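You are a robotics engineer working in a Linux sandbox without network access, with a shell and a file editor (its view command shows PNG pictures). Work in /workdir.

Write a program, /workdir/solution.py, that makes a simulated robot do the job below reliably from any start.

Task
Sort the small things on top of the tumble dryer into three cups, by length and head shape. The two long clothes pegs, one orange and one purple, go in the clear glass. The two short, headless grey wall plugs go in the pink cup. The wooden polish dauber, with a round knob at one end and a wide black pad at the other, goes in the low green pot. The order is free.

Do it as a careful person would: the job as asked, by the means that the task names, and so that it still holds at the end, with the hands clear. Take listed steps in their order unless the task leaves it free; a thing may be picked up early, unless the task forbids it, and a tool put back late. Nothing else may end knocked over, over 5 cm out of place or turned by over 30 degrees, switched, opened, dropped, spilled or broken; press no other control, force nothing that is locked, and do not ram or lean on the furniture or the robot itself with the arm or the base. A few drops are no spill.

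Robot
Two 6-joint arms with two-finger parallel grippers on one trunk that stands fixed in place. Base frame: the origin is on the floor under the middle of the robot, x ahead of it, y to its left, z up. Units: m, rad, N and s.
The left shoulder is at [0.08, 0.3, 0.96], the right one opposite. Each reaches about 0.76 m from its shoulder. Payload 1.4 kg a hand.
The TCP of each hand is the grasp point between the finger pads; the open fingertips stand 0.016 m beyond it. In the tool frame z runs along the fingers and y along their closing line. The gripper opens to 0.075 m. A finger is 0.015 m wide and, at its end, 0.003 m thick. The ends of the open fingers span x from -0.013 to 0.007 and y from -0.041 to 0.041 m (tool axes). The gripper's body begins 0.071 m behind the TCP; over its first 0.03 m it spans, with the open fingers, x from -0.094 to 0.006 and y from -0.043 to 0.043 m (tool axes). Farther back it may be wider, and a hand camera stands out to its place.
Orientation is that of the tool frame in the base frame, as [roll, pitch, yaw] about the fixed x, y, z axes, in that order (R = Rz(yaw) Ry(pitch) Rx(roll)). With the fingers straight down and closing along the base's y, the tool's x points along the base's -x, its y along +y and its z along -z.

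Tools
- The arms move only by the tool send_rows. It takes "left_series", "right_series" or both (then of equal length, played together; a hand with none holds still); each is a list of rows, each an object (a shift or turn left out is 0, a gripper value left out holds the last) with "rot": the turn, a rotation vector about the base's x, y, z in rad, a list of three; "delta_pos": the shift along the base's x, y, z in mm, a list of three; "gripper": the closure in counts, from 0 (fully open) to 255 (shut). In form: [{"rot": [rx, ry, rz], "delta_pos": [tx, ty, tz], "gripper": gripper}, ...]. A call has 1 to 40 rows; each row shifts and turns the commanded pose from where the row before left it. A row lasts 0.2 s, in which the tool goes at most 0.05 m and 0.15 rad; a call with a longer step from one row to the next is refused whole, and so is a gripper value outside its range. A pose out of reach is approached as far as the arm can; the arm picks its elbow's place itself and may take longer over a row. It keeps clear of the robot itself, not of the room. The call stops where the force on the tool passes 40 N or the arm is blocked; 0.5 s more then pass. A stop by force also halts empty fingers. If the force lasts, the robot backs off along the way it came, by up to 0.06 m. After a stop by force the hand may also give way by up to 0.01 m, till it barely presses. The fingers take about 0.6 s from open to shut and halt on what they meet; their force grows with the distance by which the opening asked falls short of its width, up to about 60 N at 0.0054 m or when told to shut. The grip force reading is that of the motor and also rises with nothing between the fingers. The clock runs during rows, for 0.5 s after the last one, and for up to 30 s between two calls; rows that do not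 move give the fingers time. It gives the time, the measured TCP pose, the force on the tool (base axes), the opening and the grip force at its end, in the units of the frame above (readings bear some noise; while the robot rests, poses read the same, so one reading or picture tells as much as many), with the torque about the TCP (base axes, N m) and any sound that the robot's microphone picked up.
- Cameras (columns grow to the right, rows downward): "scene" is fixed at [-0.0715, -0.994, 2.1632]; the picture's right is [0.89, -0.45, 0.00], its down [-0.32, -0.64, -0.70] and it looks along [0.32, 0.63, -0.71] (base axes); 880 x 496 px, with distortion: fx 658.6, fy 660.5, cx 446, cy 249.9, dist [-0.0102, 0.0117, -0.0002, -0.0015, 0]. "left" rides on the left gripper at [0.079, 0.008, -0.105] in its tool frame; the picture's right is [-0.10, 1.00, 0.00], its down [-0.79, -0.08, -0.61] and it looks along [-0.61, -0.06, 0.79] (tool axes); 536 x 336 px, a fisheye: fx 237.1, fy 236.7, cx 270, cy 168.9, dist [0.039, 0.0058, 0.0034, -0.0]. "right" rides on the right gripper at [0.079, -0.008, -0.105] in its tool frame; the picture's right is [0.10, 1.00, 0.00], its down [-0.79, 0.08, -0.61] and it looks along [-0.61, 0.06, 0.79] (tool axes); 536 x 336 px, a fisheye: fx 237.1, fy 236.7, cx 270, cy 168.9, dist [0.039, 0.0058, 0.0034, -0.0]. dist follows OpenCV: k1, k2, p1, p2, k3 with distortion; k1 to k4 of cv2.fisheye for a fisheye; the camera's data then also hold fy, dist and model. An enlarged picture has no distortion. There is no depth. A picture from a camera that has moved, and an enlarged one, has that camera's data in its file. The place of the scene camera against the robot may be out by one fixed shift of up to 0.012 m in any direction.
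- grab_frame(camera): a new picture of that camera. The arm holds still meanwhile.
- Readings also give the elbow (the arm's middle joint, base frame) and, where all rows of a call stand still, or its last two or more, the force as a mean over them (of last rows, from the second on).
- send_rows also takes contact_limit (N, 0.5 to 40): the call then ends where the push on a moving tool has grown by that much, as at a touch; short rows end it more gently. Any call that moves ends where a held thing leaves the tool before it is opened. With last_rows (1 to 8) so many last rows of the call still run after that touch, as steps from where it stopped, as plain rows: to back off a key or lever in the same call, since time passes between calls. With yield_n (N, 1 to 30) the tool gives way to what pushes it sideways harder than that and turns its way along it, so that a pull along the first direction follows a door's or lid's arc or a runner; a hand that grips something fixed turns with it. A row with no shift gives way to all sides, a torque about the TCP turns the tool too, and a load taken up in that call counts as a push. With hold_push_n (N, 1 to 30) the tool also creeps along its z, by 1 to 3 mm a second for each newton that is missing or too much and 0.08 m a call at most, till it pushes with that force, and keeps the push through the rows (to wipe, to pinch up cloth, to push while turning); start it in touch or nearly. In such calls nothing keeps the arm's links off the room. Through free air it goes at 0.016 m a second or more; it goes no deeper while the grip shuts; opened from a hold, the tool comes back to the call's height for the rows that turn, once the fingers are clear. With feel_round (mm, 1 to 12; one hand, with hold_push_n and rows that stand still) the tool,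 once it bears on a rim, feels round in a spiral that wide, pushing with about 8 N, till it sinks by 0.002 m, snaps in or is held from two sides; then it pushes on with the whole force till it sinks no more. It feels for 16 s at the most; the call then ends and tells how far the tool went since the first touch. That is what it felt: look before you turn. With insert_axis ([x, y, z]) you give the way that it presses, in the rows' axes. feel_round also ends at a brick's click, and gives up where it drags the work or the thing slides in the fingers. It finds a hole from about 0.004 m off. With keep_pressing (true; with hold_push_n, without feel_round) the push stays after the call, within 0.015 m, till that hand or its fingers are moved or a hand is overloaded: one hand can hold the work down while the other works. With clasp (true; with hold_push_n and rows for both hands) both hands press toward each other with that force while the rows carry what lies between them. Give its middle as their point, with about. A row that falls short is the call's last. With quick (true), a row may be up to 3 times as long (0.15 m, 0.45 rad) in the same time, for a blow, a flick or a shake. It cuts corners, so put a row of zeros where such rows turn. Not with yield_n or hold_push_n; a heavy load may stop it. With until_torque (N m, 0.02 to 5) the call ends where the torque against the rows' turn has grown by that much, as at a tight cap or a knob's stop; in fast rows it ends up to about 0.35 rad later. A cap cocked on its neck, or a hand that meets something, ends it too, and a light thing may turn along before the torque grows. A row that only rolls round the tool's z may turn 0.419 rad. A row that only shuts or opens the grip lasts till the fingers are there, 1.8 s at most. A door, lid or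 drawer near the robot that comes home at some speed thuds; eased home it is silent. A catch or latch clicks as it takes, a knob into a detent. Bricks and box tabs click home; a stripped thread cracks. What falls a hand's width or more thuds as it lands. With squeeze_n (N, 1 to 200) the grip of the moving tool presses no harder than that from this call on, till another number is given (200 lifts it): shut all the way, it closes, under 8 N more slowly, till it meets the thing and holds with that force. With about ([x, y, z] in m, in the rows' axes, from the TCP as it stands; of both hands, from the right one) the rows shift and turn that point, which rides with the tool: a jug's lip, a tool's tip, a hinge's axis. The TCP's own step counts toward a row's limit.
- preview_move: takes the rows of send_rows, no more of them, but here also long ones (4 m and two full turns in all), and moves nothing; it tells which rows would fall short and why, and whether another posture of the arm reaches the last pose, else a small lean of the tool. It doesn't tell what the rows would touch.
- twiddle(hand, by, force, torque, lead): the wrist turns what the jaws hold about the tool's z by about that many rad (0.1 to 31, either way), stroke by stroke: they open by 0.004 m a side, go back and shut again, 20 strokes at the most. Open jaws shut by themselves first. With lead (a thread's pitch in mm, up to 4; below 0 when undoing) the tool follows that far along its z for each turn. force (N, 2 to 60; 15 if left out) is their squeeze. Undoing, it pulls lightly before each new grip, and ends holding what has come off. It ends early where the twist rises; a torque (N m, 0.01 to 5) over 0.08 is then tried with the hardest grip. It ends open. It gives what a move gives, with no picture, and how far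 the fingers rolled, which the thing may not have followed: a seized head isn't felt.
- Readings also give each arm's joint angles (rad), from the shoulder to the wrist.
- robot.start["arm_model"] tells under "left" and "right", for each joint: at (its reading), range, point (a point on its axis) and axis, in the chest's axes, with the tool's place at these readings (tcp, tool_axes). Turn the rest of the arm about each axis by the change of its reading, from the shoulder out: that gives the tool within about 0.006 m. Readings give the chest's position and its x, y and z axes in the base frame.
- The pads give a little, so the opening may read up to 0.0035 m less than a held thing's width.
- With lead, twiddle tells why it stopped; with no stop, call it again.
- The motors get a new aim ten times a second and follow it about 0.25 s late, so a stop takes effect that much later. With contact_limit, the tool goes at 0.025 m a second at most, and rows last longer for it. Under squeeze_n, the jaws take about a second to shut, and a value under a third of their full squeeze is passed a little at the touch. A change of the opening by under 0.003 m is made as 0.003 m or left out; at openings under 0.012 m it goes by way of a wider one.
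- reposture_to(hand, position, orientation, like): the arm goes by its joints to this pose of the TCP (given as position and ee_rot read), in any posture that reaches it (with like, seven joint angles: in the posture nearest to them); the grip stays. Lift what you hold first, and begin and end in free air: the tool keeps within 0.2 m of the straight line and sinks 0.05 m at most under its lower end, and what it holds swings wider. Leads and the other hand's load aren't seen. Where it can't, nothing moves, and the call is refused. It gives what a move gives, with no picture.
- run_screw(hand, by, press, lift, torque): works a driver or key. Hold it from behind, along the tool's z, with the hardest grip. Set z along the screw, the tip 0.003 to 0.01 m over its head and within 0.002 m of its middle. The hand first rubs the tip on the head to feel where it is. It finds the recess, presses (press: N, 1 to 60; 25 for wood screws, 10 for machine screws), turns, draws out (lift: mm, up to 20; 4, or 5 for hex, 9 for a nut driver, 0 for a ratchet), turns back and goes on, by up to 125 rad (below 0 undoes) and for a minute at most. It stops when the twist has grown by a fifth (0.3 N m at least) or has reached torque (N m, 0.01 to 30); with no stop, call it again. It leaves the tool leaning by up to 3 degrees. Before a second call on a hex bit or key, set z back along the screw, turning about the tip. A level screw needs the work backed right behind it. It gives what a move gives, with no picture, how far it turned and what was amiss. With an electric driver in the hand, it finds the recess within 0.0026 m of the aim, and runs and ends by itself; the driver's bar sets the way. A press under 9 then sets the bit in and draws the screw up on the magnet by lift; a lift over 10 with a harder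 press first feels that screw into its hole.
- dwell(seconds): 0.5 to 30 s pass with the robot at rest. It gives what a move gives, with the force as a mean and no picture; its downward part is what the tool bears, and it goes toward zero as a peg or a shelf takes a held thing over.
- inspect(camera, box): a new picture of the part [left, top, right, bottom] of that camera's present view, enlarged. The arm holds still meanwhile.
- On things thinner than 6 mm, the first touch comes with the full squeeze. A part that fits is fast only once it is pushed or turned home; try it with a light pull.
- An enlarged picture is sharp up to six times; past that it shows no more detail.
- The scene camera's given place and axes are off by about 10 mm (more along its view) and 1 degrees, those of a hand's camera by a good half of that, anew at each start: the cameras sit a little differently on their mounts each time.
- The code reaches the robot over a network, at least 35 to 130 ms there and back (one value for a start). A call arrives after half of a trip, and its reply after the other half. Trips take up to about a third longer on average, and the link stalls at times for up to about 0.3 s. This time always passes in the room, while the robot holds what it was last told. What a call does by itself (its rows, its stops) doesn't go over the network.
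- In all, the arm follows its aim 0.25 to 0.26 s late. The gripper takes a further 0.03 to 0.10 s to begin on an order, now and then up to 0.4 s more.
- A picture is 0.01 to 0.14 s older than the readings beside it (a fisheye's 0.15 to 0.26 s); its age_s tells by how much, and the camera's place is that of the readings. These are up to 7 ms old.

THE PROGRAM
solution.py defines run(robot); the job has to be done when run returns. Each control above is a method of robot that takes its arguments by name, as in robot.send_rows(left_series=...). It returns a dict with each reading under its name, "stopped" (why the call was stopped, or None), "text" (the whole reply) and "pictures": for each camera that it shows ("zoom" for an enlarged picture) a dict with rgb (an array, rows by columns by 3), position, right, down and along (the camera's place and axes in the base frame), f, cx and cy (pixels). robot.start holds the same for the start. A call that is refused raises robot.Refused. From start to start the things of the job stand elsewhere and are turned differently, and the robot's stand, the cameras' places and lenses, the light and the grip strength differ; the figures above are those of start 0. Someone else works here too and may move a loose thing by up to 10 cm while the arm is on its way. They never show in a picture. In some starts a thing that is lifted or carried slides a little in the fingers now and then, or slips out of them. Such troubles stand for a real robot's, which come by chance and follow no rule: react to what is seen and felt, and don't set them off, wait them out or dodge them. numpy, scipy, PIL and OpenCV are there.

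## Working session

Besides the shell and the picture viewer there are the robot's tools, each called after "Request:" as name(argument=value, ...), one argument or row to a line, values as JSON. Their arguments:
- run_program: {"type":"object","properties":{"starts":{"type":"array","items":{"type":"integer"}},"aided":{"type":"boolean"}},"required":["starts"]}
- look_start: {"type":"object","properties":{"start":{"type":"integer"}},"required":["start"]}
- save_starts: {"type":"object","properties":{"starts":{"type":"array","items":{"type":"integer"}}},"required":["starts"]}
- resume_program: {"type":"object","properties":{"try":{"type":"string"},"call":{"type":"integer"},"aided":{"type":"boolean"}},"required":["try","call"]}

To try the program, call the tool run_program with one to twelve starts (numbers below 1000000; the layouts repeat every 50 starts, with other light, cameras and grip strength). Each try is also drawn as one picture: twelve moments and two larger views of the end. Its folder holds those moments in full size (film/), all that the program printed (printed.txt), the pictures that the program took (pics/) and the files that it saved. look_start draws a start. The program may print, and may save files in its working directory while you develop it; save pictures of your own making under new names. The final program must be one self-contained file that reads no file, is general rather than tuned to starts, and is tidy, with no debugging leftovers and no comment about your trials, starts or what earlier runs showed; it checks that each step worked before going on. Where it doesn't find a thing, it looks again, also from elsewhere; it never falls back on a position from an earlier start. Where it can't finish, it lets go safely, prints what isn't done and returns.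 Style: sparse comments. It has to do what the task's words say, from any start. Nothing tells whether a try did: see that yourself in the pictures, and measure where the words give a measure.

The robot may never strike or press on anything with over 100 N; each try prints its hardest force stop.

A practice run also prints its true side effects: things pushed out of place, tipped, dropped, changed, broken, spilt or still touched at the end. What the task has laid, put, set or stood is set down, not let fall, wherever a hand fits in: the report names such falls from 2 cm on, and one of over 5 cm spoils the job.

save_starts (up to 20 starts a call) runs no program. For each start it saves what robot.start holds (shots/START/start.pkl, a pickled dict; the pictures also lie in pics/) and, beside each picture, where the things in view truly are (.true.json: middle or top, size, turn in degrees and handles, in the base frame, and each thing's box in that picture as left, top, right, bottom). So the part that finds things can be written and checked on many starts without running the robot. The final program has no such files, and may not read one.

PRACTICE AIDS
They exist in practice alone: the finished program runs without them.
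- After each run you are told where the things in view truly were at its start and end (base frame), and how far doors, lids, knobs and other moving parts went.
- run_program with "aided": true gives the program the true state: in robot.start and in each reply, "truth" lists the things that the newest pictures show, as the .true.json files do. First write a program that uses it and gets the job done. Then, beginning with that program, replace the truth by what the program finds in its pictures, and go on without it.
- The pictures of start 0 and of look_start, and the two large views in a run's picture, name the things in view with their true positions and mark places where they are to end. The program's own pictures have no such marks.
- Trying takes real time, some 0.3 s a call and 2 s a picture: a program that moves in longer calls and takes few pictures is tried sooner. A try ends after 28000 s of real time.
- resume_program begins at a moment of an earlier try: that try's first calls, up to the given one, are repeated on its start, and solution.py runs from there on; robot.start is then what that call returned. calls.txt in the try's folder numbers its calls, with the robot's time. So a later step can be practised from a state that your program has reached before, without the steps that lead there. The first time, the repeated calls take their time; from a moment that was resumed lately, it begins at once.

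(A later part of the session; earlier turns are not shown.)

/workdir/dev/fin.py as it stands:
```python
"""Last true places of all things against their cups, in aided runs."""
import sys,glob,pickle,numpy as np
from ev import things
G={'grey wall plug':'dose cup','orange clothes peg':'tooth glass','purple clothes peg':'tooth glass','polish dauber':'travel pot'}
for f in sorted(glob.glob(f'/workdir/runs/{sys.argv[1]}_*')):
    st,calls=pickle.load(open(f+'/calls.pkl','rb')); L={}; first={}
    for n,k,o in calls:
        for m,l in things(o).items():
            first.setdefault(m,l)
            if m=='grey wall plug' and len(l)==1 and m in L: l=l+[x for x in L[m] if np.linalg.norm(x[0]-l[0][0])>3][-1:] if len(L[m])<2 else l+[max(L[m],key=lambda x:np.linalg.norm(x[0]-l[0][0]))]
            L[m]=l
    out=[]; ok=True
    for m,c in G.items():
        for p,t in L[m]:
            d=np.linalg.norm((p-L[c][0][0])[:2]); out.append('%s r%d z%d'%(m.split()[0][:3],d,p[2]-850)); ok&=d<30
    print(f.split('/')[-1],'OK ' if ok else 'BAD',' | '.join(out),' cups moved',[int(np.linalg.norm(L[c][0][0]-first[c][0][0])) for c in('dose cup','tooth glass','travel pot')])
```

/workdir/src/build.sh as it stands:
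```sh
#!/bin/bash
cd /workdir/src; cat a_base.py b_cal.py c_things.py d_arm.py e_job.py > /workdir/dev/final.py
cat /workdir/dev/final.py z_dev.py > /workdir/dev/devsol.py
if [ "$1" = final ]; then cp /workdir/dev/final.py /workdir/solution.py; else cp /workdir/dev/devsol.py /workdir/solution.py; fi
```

Request:
run_program(
  starts=[342,392,349,321,322,325,327,329,334,335],
  aided=true,
)

```text
start 342: the program ran to its end; ended at 445 s after 222 calls; force stops 0; side effects: none; picture: runs/018_start342/film.png
truly, at the start (base frame, m): grey wall plug middle [0.628, -0.031, 0.854], turned -170.0 degrees; dose cup top [0.685, 0.157, 0.854], turned -66.0 degrees; grey wall plug middle [0.566, 0.231, 0.854], turned -134.0 degrees; orange clothes peg middle [0.443, -0.315, 0.855], turned 15.0 degrees; tooth glass top [0.612, -0.166, 0.862], turned 52.0 degrees; purple clothes peg middle [0.502, -0.315, 0.855], turned 88.0 degrees; polish dauber middle [0.489, -0.141, 0.892], turned 148.0 degrees; travel pot top [0.559, -0.051, 0.854], turned -60.0 degrees; orange clothes peg jaw middle [0.444, -0.325, 0.855], turned to -0.0 degrees (shut 0.0, open 20.0); purple clothes peg jaw middle [0.512, -0.317, 0.855], turned to -0.0 degrees (shut 0.0, open 20.0); tumble dryer start button middle [0.394, -0.295, 0.76], slid to -0.0 (shut 0.0, open 0.002); tumble dryer power button middle [0.394, -0.19, 0.76], slid to -0.0 (shut 0.0, open 0.002); tumble dryer water tank middle [0.468, 0.148, 0.768], slid to 0.0 (shut 0.0, open 0.2); tooth glass middle [0.612, -0.166, 0.896], turned 52.0 degrees; tumble dryer program dial middle [0.386, -0.035, 0.776], turned to -0.0 degrees (shut 0.0, open 315.0); green travel pot middle [0.559, -0.051, 0.868], turned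 -60.0 degrees
truly, at the end (base frame, m): grey wall plug middle [0.69, 0.157, 0.858], turned -106.0 degrees; dose cup top [0.686, 0.157, 0.854], turned -66.0 degrees; grey wall plug middle [0.682, 0.145, 0.858], turned -91.0 degrees; orange clothes peg middle [0.614, -0.175, 0.898], turned -180.0 degrees; tooth glass top [0.612, -0.166, 0.862], turned 52.0 degrees; polish dauber middle [0.559, -0.051, 0.896], turned 152.0 degrees; travel pot top [0.559, -0.051, 0.854], turned -60.0 degrees; tumble dryer start button middle [0.394, -0.295, 0.76], slid to -0.0 (shut 0.0, open 0.002); tumble dryer power button middle [0.394, -0.19, 0.76], slid to -0.0 (shut 0.0, open 0.002)
truly, parts that move: orange clothes peg jaw turns from 0 (shut) to 20 (open) degrees: -0 at the start, -0 to -0 on the way, -0 at the end; purple clothes peg jaw turns from 0 (shut) to 20 (open) degrees: -0 at the start, -0 to -0 on the way, -0 at the end; tumble dryer start button slides from 0 (shut) to 2 (open) mm: -0 at the start, -0 to -0 on the way, -0 at the end; tumble dryer power button slides from 0 (shut) to 2 (open) mm: -0 at the start, -0 to -0 on the way, -0 at the end; tumble dryer water tank slides from 0 (shut) to 200 (open) mm: 0 at the start, 0 to 0 on the way, 0 at the end; tumble dryer program dial turns from 0 (shut) to 315 (open) degrees: -0 at the start, -0 to -0 on the way, -0 at the end; spin dryer lid turns from 0 (shut) to 100 (open) degrees: -0 at the start, -0 to -0 on the way, -0 at the end
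Looking again: the plug is not seen in its place

start 392: the program ran to its end; ended at 408 s after 199 calls; force stops 0; side effects: none; picture: runs/018_start392/film.png
truly, at the start (base frame, m): grey wall plug middle [0.628, -0.031, 0.854], turned -170.0 degrees; dose cup top [0.685, 0.157, 0.854], turned -66.0 degrees; grey wall plug middle [0.566, 0.231, 0.854], turned -134.0 degrees; orange clothes peg middle [0.443, -0.315, 0.855], turned 15.0 degrees; tooth glass top [0.612, -0.166, 0.862], turned 52.0 degrees; purple clothes peg middle [0.502, -0.315, 0.855], turned 88.0 degrees; polish dauber middle [0.489, -0.141, 0.892], turned 148.0 degrees; travel pot top [0.559, -0.051, 0.854], turned -60.0 degrees; orange clothes peg jaw middle [0.444, -0.325, 0.855], turned to -0.0 degrees (shut 0.0, open 20.0); purple clothes peg jaw middle [0.512, -0.317, 0.855], turned to -0.0 degrees (shut 0.0, open 20.0); tumble dryer start button middle [0.394, -0.295, 0.76], slid to -0.0 (shut 0.0, open 0.002); tumble dryer power button middle [0.394, -0.19, 0.76], slid to -0.0 (shut 0.0, open 0.002); tumble dryer water tank middle [0.468, 0.148, 0.768], slid to 0.0 (shut 0.0, open 0.2); tooth glass middle [0.612, -0.166, 0.896], turned 52.0 degrees; tumble dryer program dial middle [0.386, -0.035, 0.776], turned to -0.0 degrees (shut 0.0, open 315.0); green travel pot middle [0.559, -0.051, 0.868], turned -60.0 degrees
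truly, at the end (base frame, m): grey wall plug middle [0.696, 0.164, 0.858], turned -67.0 degrees; orange clothes peg middle [0.614, -0.17, 0.899], turned -163.0 degrees; tooth glass top [0.612, -0.166, 0.862], turned 52.0 degrees; purple clothes peg middle [0.615, -0.168, 0.887], turned -158.0 degrees; polish dauber middle [0.558, -0.053, 0.896], turned 151.0 degrees; travel pot top [0.559, -0.051, 0.854], turned -60.0 degrees; tumble dryer start button middle [0.394, -0.295, 0.76], slid to -0.0 (shut 0.0, open 0.002); tumble dryer power button middle [0.394, -0.19, 0.76], slid to -0.0 (shut 0.0, open 0.002)
truly, parts that move: orange clothes peg jaw turns from 0 (shut) to 20 (open) degrees: -0 at the start, -0 to -0 on the way, -0 at the end; purple clothes peg jaw turns from 0 (shut) to 20 (open) degrees: -0 at the start, -0 to -0 on the way, -0 at the end; tumble dryer start button slides from 0 (shut) to 2 (open) mm: -0 at the start, -0 to -0 on the way, -0 at the end; tumble dryer power button slides from 0 (shut) to 2 (open) mm: -0 at the start, -0 to -0 on the way, -0 at the end; tumble dryer water tank slides from 0 (shut) to 200 (open) mm: 0 at the start, 0 to 0 on the way, 0 at the end; tumble dryer program dial turns from 0 (shut) to 315 (open) degrees: -0 at the start, -0 to -0 on the way, -0 at the end; spin dryer lid turns from 0 (shut) to 100 (open) degrees: -0 at the start, -0 to -0 on the way, -0 at the end; dehumidifier dial turns from 0 (shut) to 180 (open) degrees: 0 at the start, 0 to 0 on the way, 0 at the end

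start 349: the program ran to its end; ended at 325 s after 162 calls; force stops 0; side effects: none; picture: runs/018_start349/film.png
truly, at the start (base frame, m): grey wall plug middle [0.493, 0.001, 0.854], turned -13.0 degrees; dose cup top [0.634, 0.096, 0.854], turned 97.0 degrees; grey wall plug middle [0.558, 0.12, 0.854], turned -93.0 degrees; orange clothes peg middle [0.544, -0.085, 0.855], turned -44.0 degrees; tooth glass top [0.685, -0.099, 0.862], turned 123.0 degrees; purple clothes peg middle [0.443, -0.302, 0.855], turned -59.0 degrees; polish dauber middle [0.556, 0.065, 0.892], turned 136.0 degrees; travel pot top [0.725, 0.085, 0.854], turned -139.0 degrees; purple clothes peg jaw middle [0.434, -0.306, 0.855], turned to -0.0 degrees (shut 0.0, open 20.0); tumble dryer start button middle [0.344, -0.295, 0.76], slid to -0.0 (shut 0.0, open 0.002); tumble dryer power button middle [0.344, -0.19, 0.76], slid to -0.0 (shut 0.0, open 0.002); tumble dryer water tank middle [0.418, 0.148, 0.768], slid to 0.0 (shut 0.0, open 0.2); orange clothes peg jaw middle [0.536, -0.091, 0.855], turned to -0.0 degrees (shut 0.0, open 20.0); tumble dryer program dial middle [0.336, -0.035, 0.776], turned to -0.0 degrees (shut 0.0, open 315.0); pink dosing cup middle [0.634, 0.096, 0.88], turned 97.0 degrees; tooth glass middle [0.685, -0.099, 0.896], turned 123.0 degrees
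truly, at the end (base frame, m): grey wall plug middle [0.654, 0.091, 0.872], turned -108.0 degrees; grey wall plug middle [0.628, 0.098, 0.858], turned -107.0 degrees; tooth glass top [0.686, -0.099, 0.862], turned 124.0 degrees; purple clothes peg middle [0.688, -0.1, 0.901], turned -149.0 degrees; polish dauber middle [0.728, 0.083, 0.896], turned 126.0 degrees; travel pot top [0.725, 0.085, 0.854], turned -139.0 degrees; tumble dryer start button middle [0.344, -0.295, 0.76], slid to -0.0 (shut 0.0, open 0.002); tumble dryer power button middle [0.344, -0.19, 0.76], slid to -0.0 (shut 0.0, open 0.002)
truly, parts that move: purple clothes peg jaw turns from 0 (shut) to 20 (open) degrees: -0 at the start, -0 to -0 on the way, -0 at the end; tumble dryer start button slides from 0 (shut) to 2 (open) mm: -0 at the start, -0 to -0 on the way, -0 at the end; tumble dryer power button slides from 0 (shut) to 2 (open) mm: -0 at the start, -0 to -0 on the way, -0 at the end; tumble dryer water tank slides from 0 (shut) to 200 (open) mm: 0 at the start, 0 to 0 on the way, 0 at the end; orange clothes peg jaw turns from 0 (shut) to 20 (open) degrees: -0 at the start, -0 to -0 on the way, -0 at the end; tumble dryer program dial turns from 0 (shut) to 315 (open) degrees: -0 at the start, -0 to -0 on the way, -0 at the end; spin dryer lid turns from 0 (shut) to 100 (open) degrees: -0 at the start, -0 to -0 on the way, -0 at the end; detergent cupboard light button slides from 0 (shut) to 2 (open) mm: -0 at the start, -0 to -0 on the way, -0 at the end

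start 321: the program ran to its end; ended at 288 s after 152 calls; force stops 0; side effects: none; picture: runs/018_start321/film.png
truly, at the start (base frame, m): grey wall plug middle [0.375, 0.125, 0.854], turned 75.0 degrees; dose cup top [0.577, 0.187, 0.854], turned -66.0 degrees; grey wall plug middle [0.455, 0.023, 0.854], turned -1.0 degrees; orange clothes peg middle [0.464, -0.171, 0.855], turned -173.0 degrees; tooth glass top [0.579, -0.229, 0.862], turned 105.0 degrees; purple clothes peg middle [0.505, -0.115, 0.855], turned -144.0 degrees; polish dauber middle [0.626, -0.052, 0.892], turned 50.0 degrees; travel pot top [0.703, 0.079, 0.854], turned 76.0 degrees; tumble dryer start button middle [0.344, -0.245, 0.76], slid to -0.0 (shut 0.0, open 0.002); orange clothes peg jaw middle [0.464, -0.161, 0.855], turned to -0.0 degrees (shut 0.0, open 20.0); tumble dryer water tank middle [0.418, 0.198, 0.768], slid to 0.0 (shut 0.0, open 0.2); tooth glass middle [0.579, -0.229, 0.896], turned 105.0 degrees; tumble dryer power button middle [0.344, -0.14, 0.76], slid to -0.0 (shut 0.0, open 0.002); pink dosing cup middle [0.577, 0.187, 0.88], turned -66.0 degrees; purple clothes peg jaw middle [0.501, -0.106, 0.855], turned to -0.0 degrees (shut 0.0, open 20.0); tumble dryer program dial middle [0.336, 0.015, 0.776], turned to -0.0 degrees (shut 0.0, open 315.0)
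truly, at the end (base frame, m): dose cup top [0.578, 0.187, 0.854], turned -66.0 degrees; tooth glass top [0.579, -0.229, 0.862], turned 105.0 degrees; polish dauber middle [0.7, 0.082, 0.896], turned 68.0 degrees; travel pot top [0.703, 0.079, 0.854], turned 76.0 degrees; tumble dryer start button middle [0.344, -0.245, 0.76], slid to -0.0 (shut 0.0, open 0.002); purple clothes peg jaw middle [0.582, -0.225, 0.9], turned to -0.0 degrees (shut 0.0, open 20.0); tooth glass middle [0.579, -0.229, 0.896], turned 105.0 degrees
truly, parts that move: tumble dryer start button slides from 0 (shut) to 2 (open) mm: -0 at the start, -0 to -0 on the way, -0 at the end; orange clothes peg jaw turns from 0 (shut) to 20 (open) degrees: -0 at the start, -0 to -0 on the way, -0 at the end; tumble dryer water tank slides from 0 (shut) to 200 (open) mm: 0 at the start, 0 to 0 on the way, 0 at the end; tumble dryer power button slides from 0 (shut) to 2 (open) mm: -0 at the start, -0 to -0 on the way, -0 at the end; purple clothes peg jaw turns from 0 (shut) to 20 (open) degrees: -0 at the start, -0 to -0 on the way, -0 at the end; tumble dryer program dial turns from 0 (shut) to 315 (open) degrees: -0 at the start, -0 to -0 on the way, -0 at the end; spin dryer lid turns from 0 (shut) to 100 (open) degrees: -0 at the start, -0 to -0 on the way, -0 at the end

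start 322: the program ran to its end; ended at 294 s after 160 calls; force stops 0; side effects: none; picture: runs/018_start322/film.png
truly, at the start (base frame, m): grey wall plug middle [0.548, -0.042, 0.854], turned -128.0 degrees; dose cup top [0.675, 0.102, 0.854], turned -128.0 degrees; grey wall plug middle [0.512, 0.022, 0.854], turned -141.0 degrees; orange clothes peg middle [0.525, -0.107, 0.855], turned 151.0 degrees; tooth glass top [0.672, -0.282, 0.862], turned 0.0 degrees; purple clothes peg middle [0.402, -0.152, 0.855], turned -58.0 degrees; polish dauber middle [0.63, -0.118, 0.892], turned -120.0 degrees; travel pot top [0.749, -0.107, 0.854], turned -32.0 degrees; tumble dryer start button middle [0.344, -0.295, 0.76], slid to -0.0 (shut 0.0, open 0.002); purple clothes peg jaw middle [0.393, -0.156, 0.855], turned to -0.0 degrees (shut 0.0, open 20.0); tumble dryer power button middle [0.344, -0.19, 0.76], slid to -0.0 (shut 0.0, open 0.002); tumble dryer water tank middle [0.418, 0.148, 0.768], slid to 0.0 (shut 0.0, open 0.2); orange clothes peg jaw middle [0.531, -0.1, 0.855], turned to -0.0 degrees (shut 0.0, open 20.0); tooth glass middle [0.672, -0.282, 0.896], turned 0.0 degrees; tumble dryer program dial middle [0.336, -0.035, 0.776], turned to -0.0 degrees (shut 0.0, open 315.0); pink dosing cup middle [0.675, 0.102, 0.88], turned -128.0 degrees
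truly, at the end (base frame, m): orange clothes peg middle [0.674, -0.286, 0.887], turned 178.0 degrees; tooth glass top [0.672, -0.282, 0.862], turned 0.0 degrees; purple clothes peg middle [0.674, -0.286, 0.9], turned -168.0 degrees; polish dauber middle [0.749, -0.105, 0.896], turned -120.0 degrees; travel pot top [0.749, -0.107, 0.854], turned -32.0 degrees; tumble dryer start button middle [0.344, -0.295, 0.76], slid to -0.0 (shut 0.0, open 0.002); tumble dryer power button middle [0.344, -0.19, 0.76], slid to -0.0 (shut 0.0, open 0.002)
truly, parts that move: tumble dryer start button slides from 0 (shut) to 2 (open) mm: -0 at the start, -0 to -0 on the way, -0 at the end; purple clothes peg jaw turns from 0 (shut) to 20 (open) degrees: -0 at the start, -0 to -0 on the way, -0 at the end; tumble dryer power button slides from 0 (shut) to 2 (open) mm: -0 at the start, -0 to -0 on the way, -0 at the end; tumble dryer water tank slides from 0 (shut) to 200 (open) mm: 0 at the start, 0 to 0 on the way, 0 at the end; orange clothes peg jaw turns from 0 (shut) to 20 (open) degrees: -0 at the start, -0 to -0 on the way, -0 at the end; tumble dryer program dial turns from 0 (shut) to 315 (open) degrees: -0 at the start, -0 to -0 on the way, -0 at the end; spin dryer lid turns from 0 (shut) to 100 (open) degrees: -0 at the start, -0 to -0 on the way, -0 at the end; tumble dryer door turns from 0 (shut) to 130 (open) degrees: 0 at the start, 0 to 0 on the way, 0 at the end

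start 325: the program ran to its end; ended at 300 s after 154 calls; force stops 0; side effects: none; picture: runs/018_start325/film.png
truly, at the start (base frame, m): grey wall plug middle [0.416, 0.054, 0.854], turned 62.0 degrees; dose cup top [0.586, 0.241, 0.854], turned -49.0 degrees; grey wall plug middle [0.579, 0.147, 0.854], turned 178.0 degrees; orange clothes peg middle [0.458, -0.002, 0.855], turned 158.0 degrees; tooth glass top [0.519, -0.184, 0.862], turned 162.0 degrees; purple clothes peg middle [0.376, -0.186, 0.855], turned 137.0 degrees; polish dauber middle [0.531, -0.075, 0.892], turned 133.0 degrees; travel pot top [0.627, 0.068, 0.854], turned 26.0 degrees; purple clothes peg jaw middle [0.383, -0.18, 0.855], turned to -0.0 degrees (shut 0.0, open 20.0); tumble dryer water tank middle [0.418, 0.248, 0.768], slid to 0.0 (shut 0.0, open 0.2); tooth glass middle [0.519, -0.184, 0.896], turned 162.0 degrees; tumble dryer start button middle [0.344, -0.195, 0.76], slid to -0.0 (shut 0.0, open 0.002); pink dosing cup middle [0.586, 0.241, 0.88], turned -49.0 degrees; tumble dryer power button middle [0.344, -0.09, 0.76], slid to -0.0 (shut 0.0, open 0.002); tumble dryer program dial middle [0.336, 0.065, 0.776], turned to -0.0 degrees (shut 0.0, open 315.0); orange clothes peg jaw middle [0.463, 0.007, 0.855], turned to -0.0 degrees (shut 0.0, open 20.0)
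truly, at the end (base frame, m): grey wall plug middle [0.588, 0.24, 0.858], turned 83.0 degrees; dose cup top [0.586, 0.241, 0.854], turned -49.0 degrees; grey wall plug middle [0.593, 0.244, 0.866], turned -97.0 degrees; tooth glass top [0.519, -0.184, 0.862], turned 163.0 degrees; purple clothes peg middle [0.514, -0.194, 0.896], turned -164.0 degrees; polish dauber middle [0.622, 0.062, 0.896], turned 148.0 degrees; travel pot top [0.627, 0.068, 0.854], turned 26.0 degrees; tumble dryer water tank middle [0.418, 0.248, 0.768], slid to 0.0 (shut 0.0, open 0.2); purple clothes peg jaw middle [0.511, -0.184, 0.898], turned to -0.0 degrees (shut 0.0, open 20.0); tumble dryer start button middle [0.344, -0.195, 0.76], slid to -0.0 (shut 0.0, open 0.002); tooth glass middle [0.519, -0.184, 0.896], turned 163.0 degrees; orange clothes peg jaw middle [0.526, -0.182, 0.888], turned to -0.0 degrees (shut 0.0, open 20.0); pink dosing cup middle [0.586, 0.241, 0.88], turned -49.0 degrees
truly, parts that move: purple clothes peg jaw turns from 0 (shut) to 20 (open) degrees: -0 at the start, -0 to -0 on the way, -0 at the end; tumble dryer water tank slides from 0 (shut) to 200 (open) mm: 0 at the start, 0 to 0 on the way, 0 at the end; tumble dryer start button slides from 0 (shut) to 2 (open) mm: -0 at the start, -0 to -0 on the way, -0 at the end; tumble dryer power button slides from 0 (shut) to 2 (open) mm: -0 at the start, -0 to -0 on the way, -0 at the end; tumble dryer program dial turns from 0 (shut) to 315 (open) degrees: -0 at the start, -0 to -0 on the way, -0 at the end; orange clothes peg jaw turns from 0 (shut) to 20 (open) degrees: -0 at the start, -0 to -0 on the way, -0 at the end

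start 327: the program ran to its end; ended at 294 s after 156 calls; force stops 0; side effects: none; picture: runs/018_start327/film.png
truly, at the start (base frame, m): grey wall plug middle [0.486, 0.213, 0.854], turned 18.0 degrees; dose cup top [0.636, 0.13, 0.854], turned -50.0 degrees; grey wall plug middle [0.325, 0.056, 0.854], turned -37.0 degrees; orange clothes peg middle [0.431, -0.066, 0.855], turned 156.0 degrees; tooth glass top [0.643, -0.11, 0.862], turned -101.0 degrees; purple clothes peg middle [0.412, -0.167, 0.855], turned -31.0 degrees; polish dauber middle [0.424, 0.059, 0.892], turned -175.0 degrees; travel pot top [0.598, 0.015, 0.854], turned -86.0 degrees; purple clothes peg jaw middle [0.405, -0.174, 0.855], turned to -0.0 degrees (shut 0.0, open 20.0); tumble dryer water tank middle [0.368, 0.198, 0.768], slid to 0.0 (shut 0.0, open 0.2); orange clothes peg jaw middle [0.436, -0.057, 0.855], turned to -0.0 degrees (shut 0.0, open 20.0); salt block middle [0.685, -0.234, 0.88], turned -88.0 degrees; pink dosing cup middle [0.636, 0.13, 0.88], turned -50.0 degrees; tooth glass middle [0.643, -0.11, 0.896], turned -101.0 degrees; tumble dryer program dial middle [0.286, 0.015, 0.776], turned to -0.0 degrees (shut 0.0, open 315.0); green travel pot middle [0.598, 0.015, 0.868], turned -86.0 degrees
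truly, at the end (base frame, m): grey wall plug middle [0.637, 0.117, 0.858], turned 83.0 degrees; orange clothes peg middle [0.644, -0.107, 0.893], turned -141.0 degrees; tooth glass top [0.645, -0.109, 0.862], turned -102.0 degrees; purple clothes peg middle [0.655, -0.115, 0.894], turned -155.0 degrees; polish dauber middle [0.596, 0.013, 0.896], turned 171.0 degrees; travel pot top [0.598, 0.015, 0.854], turned -86.0 degrees; tumble dryer start button middle [0.294, -0.245, 0.76], slid to -0.0 (shut 0.0, open 0.002)
truly, parts that move: purple clothes peg jaw turns from 0 (shut) to 20 (open) degrees: -0 at the start, -0 to -0 on the way, -0 at the end; tumble dryer water tank slides from 0 (shut) to 200 (open) mm: 0 at the start, 0 to 0 on the way, 0 at the end; orange clothes peg jaw turns from 0 (shut) to 20 (open) degrees: -0 at the start, -0 to -0 on the way, -0 at the end; tumble dryer program dial turns from 0 (shut) to 315 (open) degrees: -0 at the start, -0 to -0 on the way, -0 at the end; tumble dryer power button slides from 0 (shut) to 2 (open) mm: -0 at the start, -0 to -0 on the way, -0 at the end; tumble dryer start button slides from 0 (shut) to 2 (open) mm: -0 at the start, -0 to -0 on the way, -0 at the end; detergent cupboard light button slides from 0 (shut) to 2 (open) mm: -0 at the start, -0 to -0 on the way, -0 at the end

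start 329: the program ran to its end; ended at 286 s after 152 calls; force stops 0; side effects: none; picture: runs/018_start329/film.png
truly, at the start (base frame, m): grey wall plug middle [0.394, 0.126, 0.854], turned 162.0 degrees; dose cup top [0.595, 0.135, 0.854], turned -64.0 degrees; grey wall plug middle [0.549, 0.26, 0.854], turned -154.0 degrees; orange clothes peg middle [0.49, -0.15, 0.855], turned -126.0 degrees; tooth glass top [0.62, -0.234, 0.862], turned 178.0 degrees; purple clothes peg middle [0.394, -0.157, 0.855], turned -84.0 degrees; polish dauber middle [0.48, -0.046, 0.892], turned 120.0 degrees; travel pot top [0.67, -0.079, 0.854], turned -68.0 degrees; purple clothes peg jaw middle [0.384, -0.157, 0.855], turned to -0.0 degrees (shut 0.0, open 20.0); tumble dryer start button middle [0.344, -0.245, 0.76], slid to -0.0 (shut 0.0, open 0.002); tumble dryer water tank middle [0.418, 0.198, 0.768], slid to 0.0 (shut 0.0, open 0.2); orange clothes peg jaw middle [0.483, -0.143, 0.855], turned to -0.0 degrees (shut 0.0, open 20.0); tumble dryer power button middle [0.344, -0.14, 0.76], slid to -0.0 (shut 0.0, open 0.002); tooth glass middle [0.62, -0.234, 0.896], turned 178.0 degrees; pink dosing cup middle [0.595, 0.135, 0.88], turned -64.0 degrees; tumble dryer program dial middle [0.336, 0.015, 0.776], turned to -0.0 degrees (shut 0.0, open 315.0)
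truly, at the end (base frame, m): grey wall plug middle [0.594, 0.134, 0.858], turned -105.0 degrees; dose cup top [0.594, 0.134, 0.854], turned -63.0 degrees; grey wall plug middle [0.595, 0.134, 0.866], turned 65.0 degrees; tooth glass top [0.62, -0.234, 0.862], turned 178.0 degrees; purple clothes peg middle [0.618, -0.226, 0.899], turned -168.0 degrees; polish dauber middle [0.668, -0.082, 0.896], turned 104.0 degrees; travel pot top [0.67, -0.079, 0.854], turned -68.0 degrees; tumble dryer start button middle [0.344, -0.245, 0.76], slid to -0.0 (shut 0.0, open 0.002); tumble dryer water tank middle [0.418, 0.198, 0.768], slid to 0.0 (shut 0.0, open 0.2)
truly, parts that move: purple clothes peg jaw turns from 0 (shut) to 20 (open) degrees: -0 at the start, -0 to -0 on the way, -0 at the end; tumble dryer start button slides from 0 (shut) to 2 (open) mm: -0 at the start, -0 to -0 on the way, -0 at the end; tumble dryer water tank slides from 0 (shut) to 200 (open) mm: 0 at the start, 0 to 0 on the way, 0 at the end; orange clothes peg jaw turns from 0 (shut) to 20 (open) degrees: -0 at the start, -0 to -0 on the way, -0 at the end; tumble dryer power button slides from 0 (shut) to 2 (open) mm: -0 at the start, -0 to -0 on the way, -0 at the end; tumble dryer program dial turns from 0 (shut) to 315 (open) degrees: -0 at the start, -0 to -0 on the way, -0 at the end; detergent cupboard light button slides from 0 (shut) to 2 (open) mm: -0 at the start, -0 to -0 on the way, -0 at the end; dehumidifier dial turns from 0 (shut) to 180 (open) degrees: 0 at the start, 0 to 0 on the way, 0 at the end

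start 334: the program ran to its end; ended at 407 s after 205 calls; force stops 0; side effects: none; picture: runs/018_start334/film.png
truly, at the start (base frame, m): grey wall plug middle [0.485, 0.177, 0.854], turned 177.0 degrees; dose cup top [0.582, 0.195, 0.854], turned -24.0 degrees; grey wall plug middle [0.597, 0.316, 0.854], turned 56.0 degrees; orange clothes peg middle [0.398, 0.025, 0.855], turned -4.0 degrees; tooth glass top [0.553, -0.179, 0.862], turned -170.0 degrees; purple clothes peg middle [0.416, -0.139, 0.855], turned 119.0 degrees; polish dauber middle [0.59, 0.075, 0.892], turned 137.0 degrees; travel pot top [0.733, -0.031, 0.854], turned 51.0 degrees; tumble dryer water tank middle [0.418, 0.248, 0.768], slid to 0.0 (shut 0.0, open 0.2); purple clothes peg jaw middle [0.425, -0.136, 0.855], turned to -0.0 degrees (shut 0.0, open 20.0); tumble dryer start button middle [0.344, -0.195, 0.76], slid to -0.0 (shut 0.0, open 0.002); tooth glass middle [0.553, -0.179, 0.896], turned -170.0 degrees; pink dosing cup middle [0.582, 0.195, 0.88], turned -24.0 degrees; tumble dryer power button middle [0.344, -0.09, 0.76], slid to -0.0 (shut 0.0, open 0.002); tumble dryer program dial middle [0.336, 0.065, 0.776], turned to -0.0 degrees (shut 0.0, open 315.0); orange clothes peg jaw middle [0.396, 0.016, 0.855], turned to -0.0 degrees (shut 0.0, open 20.0)
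truly, at the end (base frame, m): dose cup top [0.584, 0.195, 0.854], turned -23.0 degrees; orange clothes peg middle [0.555, -0.184, 0.9], turned -161.0 degrees; tooth glass top [0.553, -0.179, 0.862], turned -170.0 degrees; polish dauber middle [0.733, -0.033, 0.896], turned 120.0 degrees; travel pot top [0.736, -0.03, 0.854], turned 51.0 degrees; tumble dryer water tank middle [0.418, 0.248, 0.768], slid to 0.0 (shut 0.0, open 0.2); tumble dryer start button middle [0.344, -0.195, 0.76], slid to -0.0 (shut 0.0, open 0.002); orange clothes peg jaw middle [0.554, -0.174, 0.9], turned to -0.0 degrees (shut 0.0, open 20.0); tooth glass middle [0.553, -0.179, 0.896], turned -170.0 degrees
truly, parts that move: tumble dryer water tank slides from 0 (shut) to 200 (open) mm: 0 at the start, 0 to 0 on the way, 0 at the end; purple clothes peg jaw turns from 0 (shut) to 20 (open) degrees: -0 at the start, -0 to -0 on the way, -0 at the end; tumble dryer start button slides from 0 (shut) to 2 (open) mm: -0 at the start, -0 to -0 on the way, -0 at the end; tumble dryer power button slides from 0 (shut) to 2 (open) mm: -0 at the start, -0 to -0 on the way, -0 at the end; tumble dryer program dial turns from 0 (shut) to 315 (open) degrees: -0 at the start, -0 to -0 on the way, -0 at the end; orange clothes peg jaw turns from 0 (shut) to 20 (open) degrees: -0 at the start, -0 to -0 on the way, -0 at the end; detergent cupboard light button slides from 0 (shut) to 2 (open) mm: -0 at the start, -0 to -0 on the way, -0 at the end; dehumidifier dial turns from 0 (shut) to 180 (open) degrees: 0 at the start, 0 to 0 on the way, 0 at the end
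Looking again: the orange peg is not seen in its place

start 335: the program ran to its end; ended at 296 s after 152 calls; force stops 0; side effects: none; picture: runs/018_start335/film.png
truly, at the start (base frame, m): grey wall plug middle [0.355, -0.032, 0.854], turned 176.0 degrees; dose cup top [0.534, 0.231, 0.854], turned 179.0 degrees; grey wall plug middle [0.352, 0.224, 0.854], turned -150.0 degrees; orange clothes peg middle [0.355, -0.123, 0.855], turned -6.0 degrees; tooth glass top [0.551, -0.249, 0.862], turned 51.0 degrees; purple clothes peg middle [0.392, -0.179, 0.855], turned 137.0 degrees; polish dauber middle [0.478, 0.013, 0.892], turned -88.0 degrees; travel pot top [0.583, 0.101, 0.854], turned 145.0 degrees; purple clothes peg jaw middle [0.399, -0.173, 0.855], turned to -0.0 degrees (shut 0.0, open 20.0); pink dosing cup middle [0.534, 0.231, 0.88], turned 179.0 degrees; tumble dryer water tank middle [0.368, 0.198, 0.768], slid to 0.0 (shut 0.0, open 0.2); tooth glass middle [0.551, -0.249, 0.896], turned 51.0 degrees; orange clothes peg jaw middle [0.353, -0.132, 0.855], turned to -0.0 degrees (shut 0.0, open 20.0); green travel pot middle [0.583, 0.101, 0.868], turned 145.0 degrees; salt block middle [0.685, -0.263, 0.88], turned -88.0 degrees; tumble dryer program dial middle [0.286, 0.015, 0.776], turned to -0.0 degrees (shut 0.0, open 315.0)
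truly, at the end (base frame, m): grey wall plug middle [0.541, 0.23, 0.858], turned -92.0 degrees; dose cup top [0.535, 0.231, 0.854], turned 179.0 degrees; grey wall plug middle [0.539, 0.232, 0.866], turned -92.0 degrees; tooth glass top [0.551, -0.249, 0.862], turned 51.0 degrees; purple clothes peg middle [0.553, -0.253, 0.899], turned -162.0 degrees; polish dauber middle [0.583, 0.102, 0.896], turned -78.0 degrees; travel pot top [0.583, 0.101, 0.854], turned 145.0 degrees; tumble dryer start button middle [0.294, -0.245, 0.76], slid to -0.0 (shut 0.0, open 0.002); purple clothes peg jaw middle [0.551, -0.243, 0.9], turned to -0.0 degrees (shut 0.0, open 20.0); tooth glass middle [0.551, -0.249, 0.896], turned 51.0 degrees; pink dosing cup middle [0.535, 0.231, 0.88], turned 179.0 degrees; tumble dryer water tank middle [0.368, 0.198, 0.768], slid to 0.0 (shut 0.0, open 0.2)
truly, parts that move: purple clothes peg jaw turns from 0 (shut) to 20 (open) degrees: -0 at the start, -0 to -0 on the way, -0 at the end; tumble dryer water tank slides from 0 (shut) to 200 (open) mm: 0 at the start, 0 to 0 on the way, 0 at the end; orange clothes peg jaw turns from 0 (shut) to 20 (open) degrees: -0 at the start, -0 to -0 on the way, -0 at the end; tumble dryer program dial turns from 0 (shut) to 315 (open) degrees: -0 at the start, -0 to -0 on the way, -0 at the end; tumble dryer power button slides from 0 (shut) to 2 (open) mm: -0 at the start, -0 to -0 on the way, -0 at the end; tumble dryer start button slides from 0 (shut) to 2 (open) mm: -0 at the start, -0 to -0 on the way, -0 at the end; tumble dryer door turns from 0 (shut) to 130 (open) degrees: 0 at the start, 0 to 0 on the way, 0 at the end
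```

```bash
cd /workdir/dev; python fin.py 018; for s in 342 392; do grep -h "PLAN\|TROUBLE" ../runs/018_start$s/log.txt | cut -c1-110; echo; done; cp final.py final_v018.py
```

```text
018_start321 OK  gre r2 z8 | gre r2 z16 | ora r5 z37 | pur r5 z49 | pol r4 z46  cups moved [1, 0, 0]
018_start322 OK  gre r9 z8 | gre r12 z8 | ora r4 z37 | pur r4 z50 | pol r2 z46  cups moved [0, 0, 0]
018_start325 OK  gre r2 z8 | gre r7 z16 | ora r3 z37 | pur r11 z46 | pol r7 z46  cups moved [0, 0, 0]
018_start327 OK  gre r5 z8 | gre r13 z8 | ora r2 z43 | pur r11 z44 | pol r2 z46  cups moved [2, 2, 0]
018_start329 OK  gre r0 z8 | gre r1 z16 | ora r7 z37 | pur r8 z49 | pol r3 z46  cups moved [1, 0, 0]
018_start334 OK  gre r12 z8 | gre r7 z8 | ora r5 z50 | pur r5 z37 | pol r4 z46  cups moved [2, 0, 3]
018_start335 OK  gre r6 z8 | gre r4 z16 | ora r4 z37 | pur r4 z49 | pol r1 z46  cups moved [1, 0, 0]
018_start342 OK  gre r4 z8 | gre r12 z8 | ora r9 z48 | pur r4 z37 | pol r0 z46  cups moved [1, 0, 0]
018_start349 OK  gre r20 z22 | gre r6 z8 | ora r4 z37 | pur r2 z51 | pol r3 z46  cups moved [0, 1, 0]
018_start392 OK  gre r7 z8 | gre r12 z8 | ora r4 z49 | pur r3 z37 | pol r2 z46  cups moved [1, 0, 0]
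PLAN @26 plug left tilt 49 -0.006 open 0.034 cost 9.0 rel 3.7 tilt 52 z 52 foot 36
PLAN @47 dauber right tilt 34 0 open 0.058 cost 1.7 rel 0.8 tilt 37 z 81 foot 4
PLAN @68 orange peg right tilt -0 0.018 open 0.044 cost 2.3 None
PLAN @107 purple peg right tilt 26 0.018 open 0.044 cost 0.8 rel 4.3 tilt 72 z 94 foot 47
PLAN @126 plug left tilt 17 -0.006 open 0.034 cost 0.5 rel 2.2 tilt 52 z 52 foot 26
TROUBLE the plug is not seen in its place
PLAN @157 orange peg right tilt -9 0.018 open 0.044 cost 0.4 rel 1.7 tilt 46 z 81 foot 26
PLAN @177 plug left tilt -0 -0.006 open 0.034 cost 0.1 rel 2.0 tilt 52 z 52 foot 23

PLAN @26 plug left tilt 49 -0.006 open 0.019 cost 8.5 rel 3.7 tilt 52 z 52 foot 36
PLAN @47 dauber right tilt 34 0 open 0.058 cost 1.7 rel 0.8 tilt 37 z 81 foot 4
PLAN @69 orange peg right tilt -0 0.018 open 0.044 cost 2.3 None
PLAN @110 purple peg right tilt 26 0.018 open 0.044 cost 1.2 rel 4.3 tilt 72 z 94 foot 47
PLAN @131 plug left tilt 17 -0.006 open 0.034 cost 0.5 rel 2.2 tilt 52 z 52 foot 26
PLAN @152 orange peg right tilt -9 0.018 open 0.044 cost 0.4 rel 1.7 tilt 46 z 81 foot 26
```

```bash
cd /workdir; src/build.sh final; md5sum solution.py dev/final_v018.py; grep -n "open(\|pickle\|truth\|print(" solution.py; python -m pyflakes solution.py 2>&1 | head; wc -l solution.py
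```

```text
b8d881c539d65cecc46ccb6676cc70b1  solution.py
b8d881c539d65cecc46ccb6676cc70b1  dev/final_v018.py
1086:                print(f"Looking again: {trouble}")
1093:            print(f"The hands are not clear: {trouble}")
1097:                print(f"Not done: the {thing.name} for the {GOALS[thing.name]} {where}")
python3.13: No module named pyflakes
1103 solution.py
```

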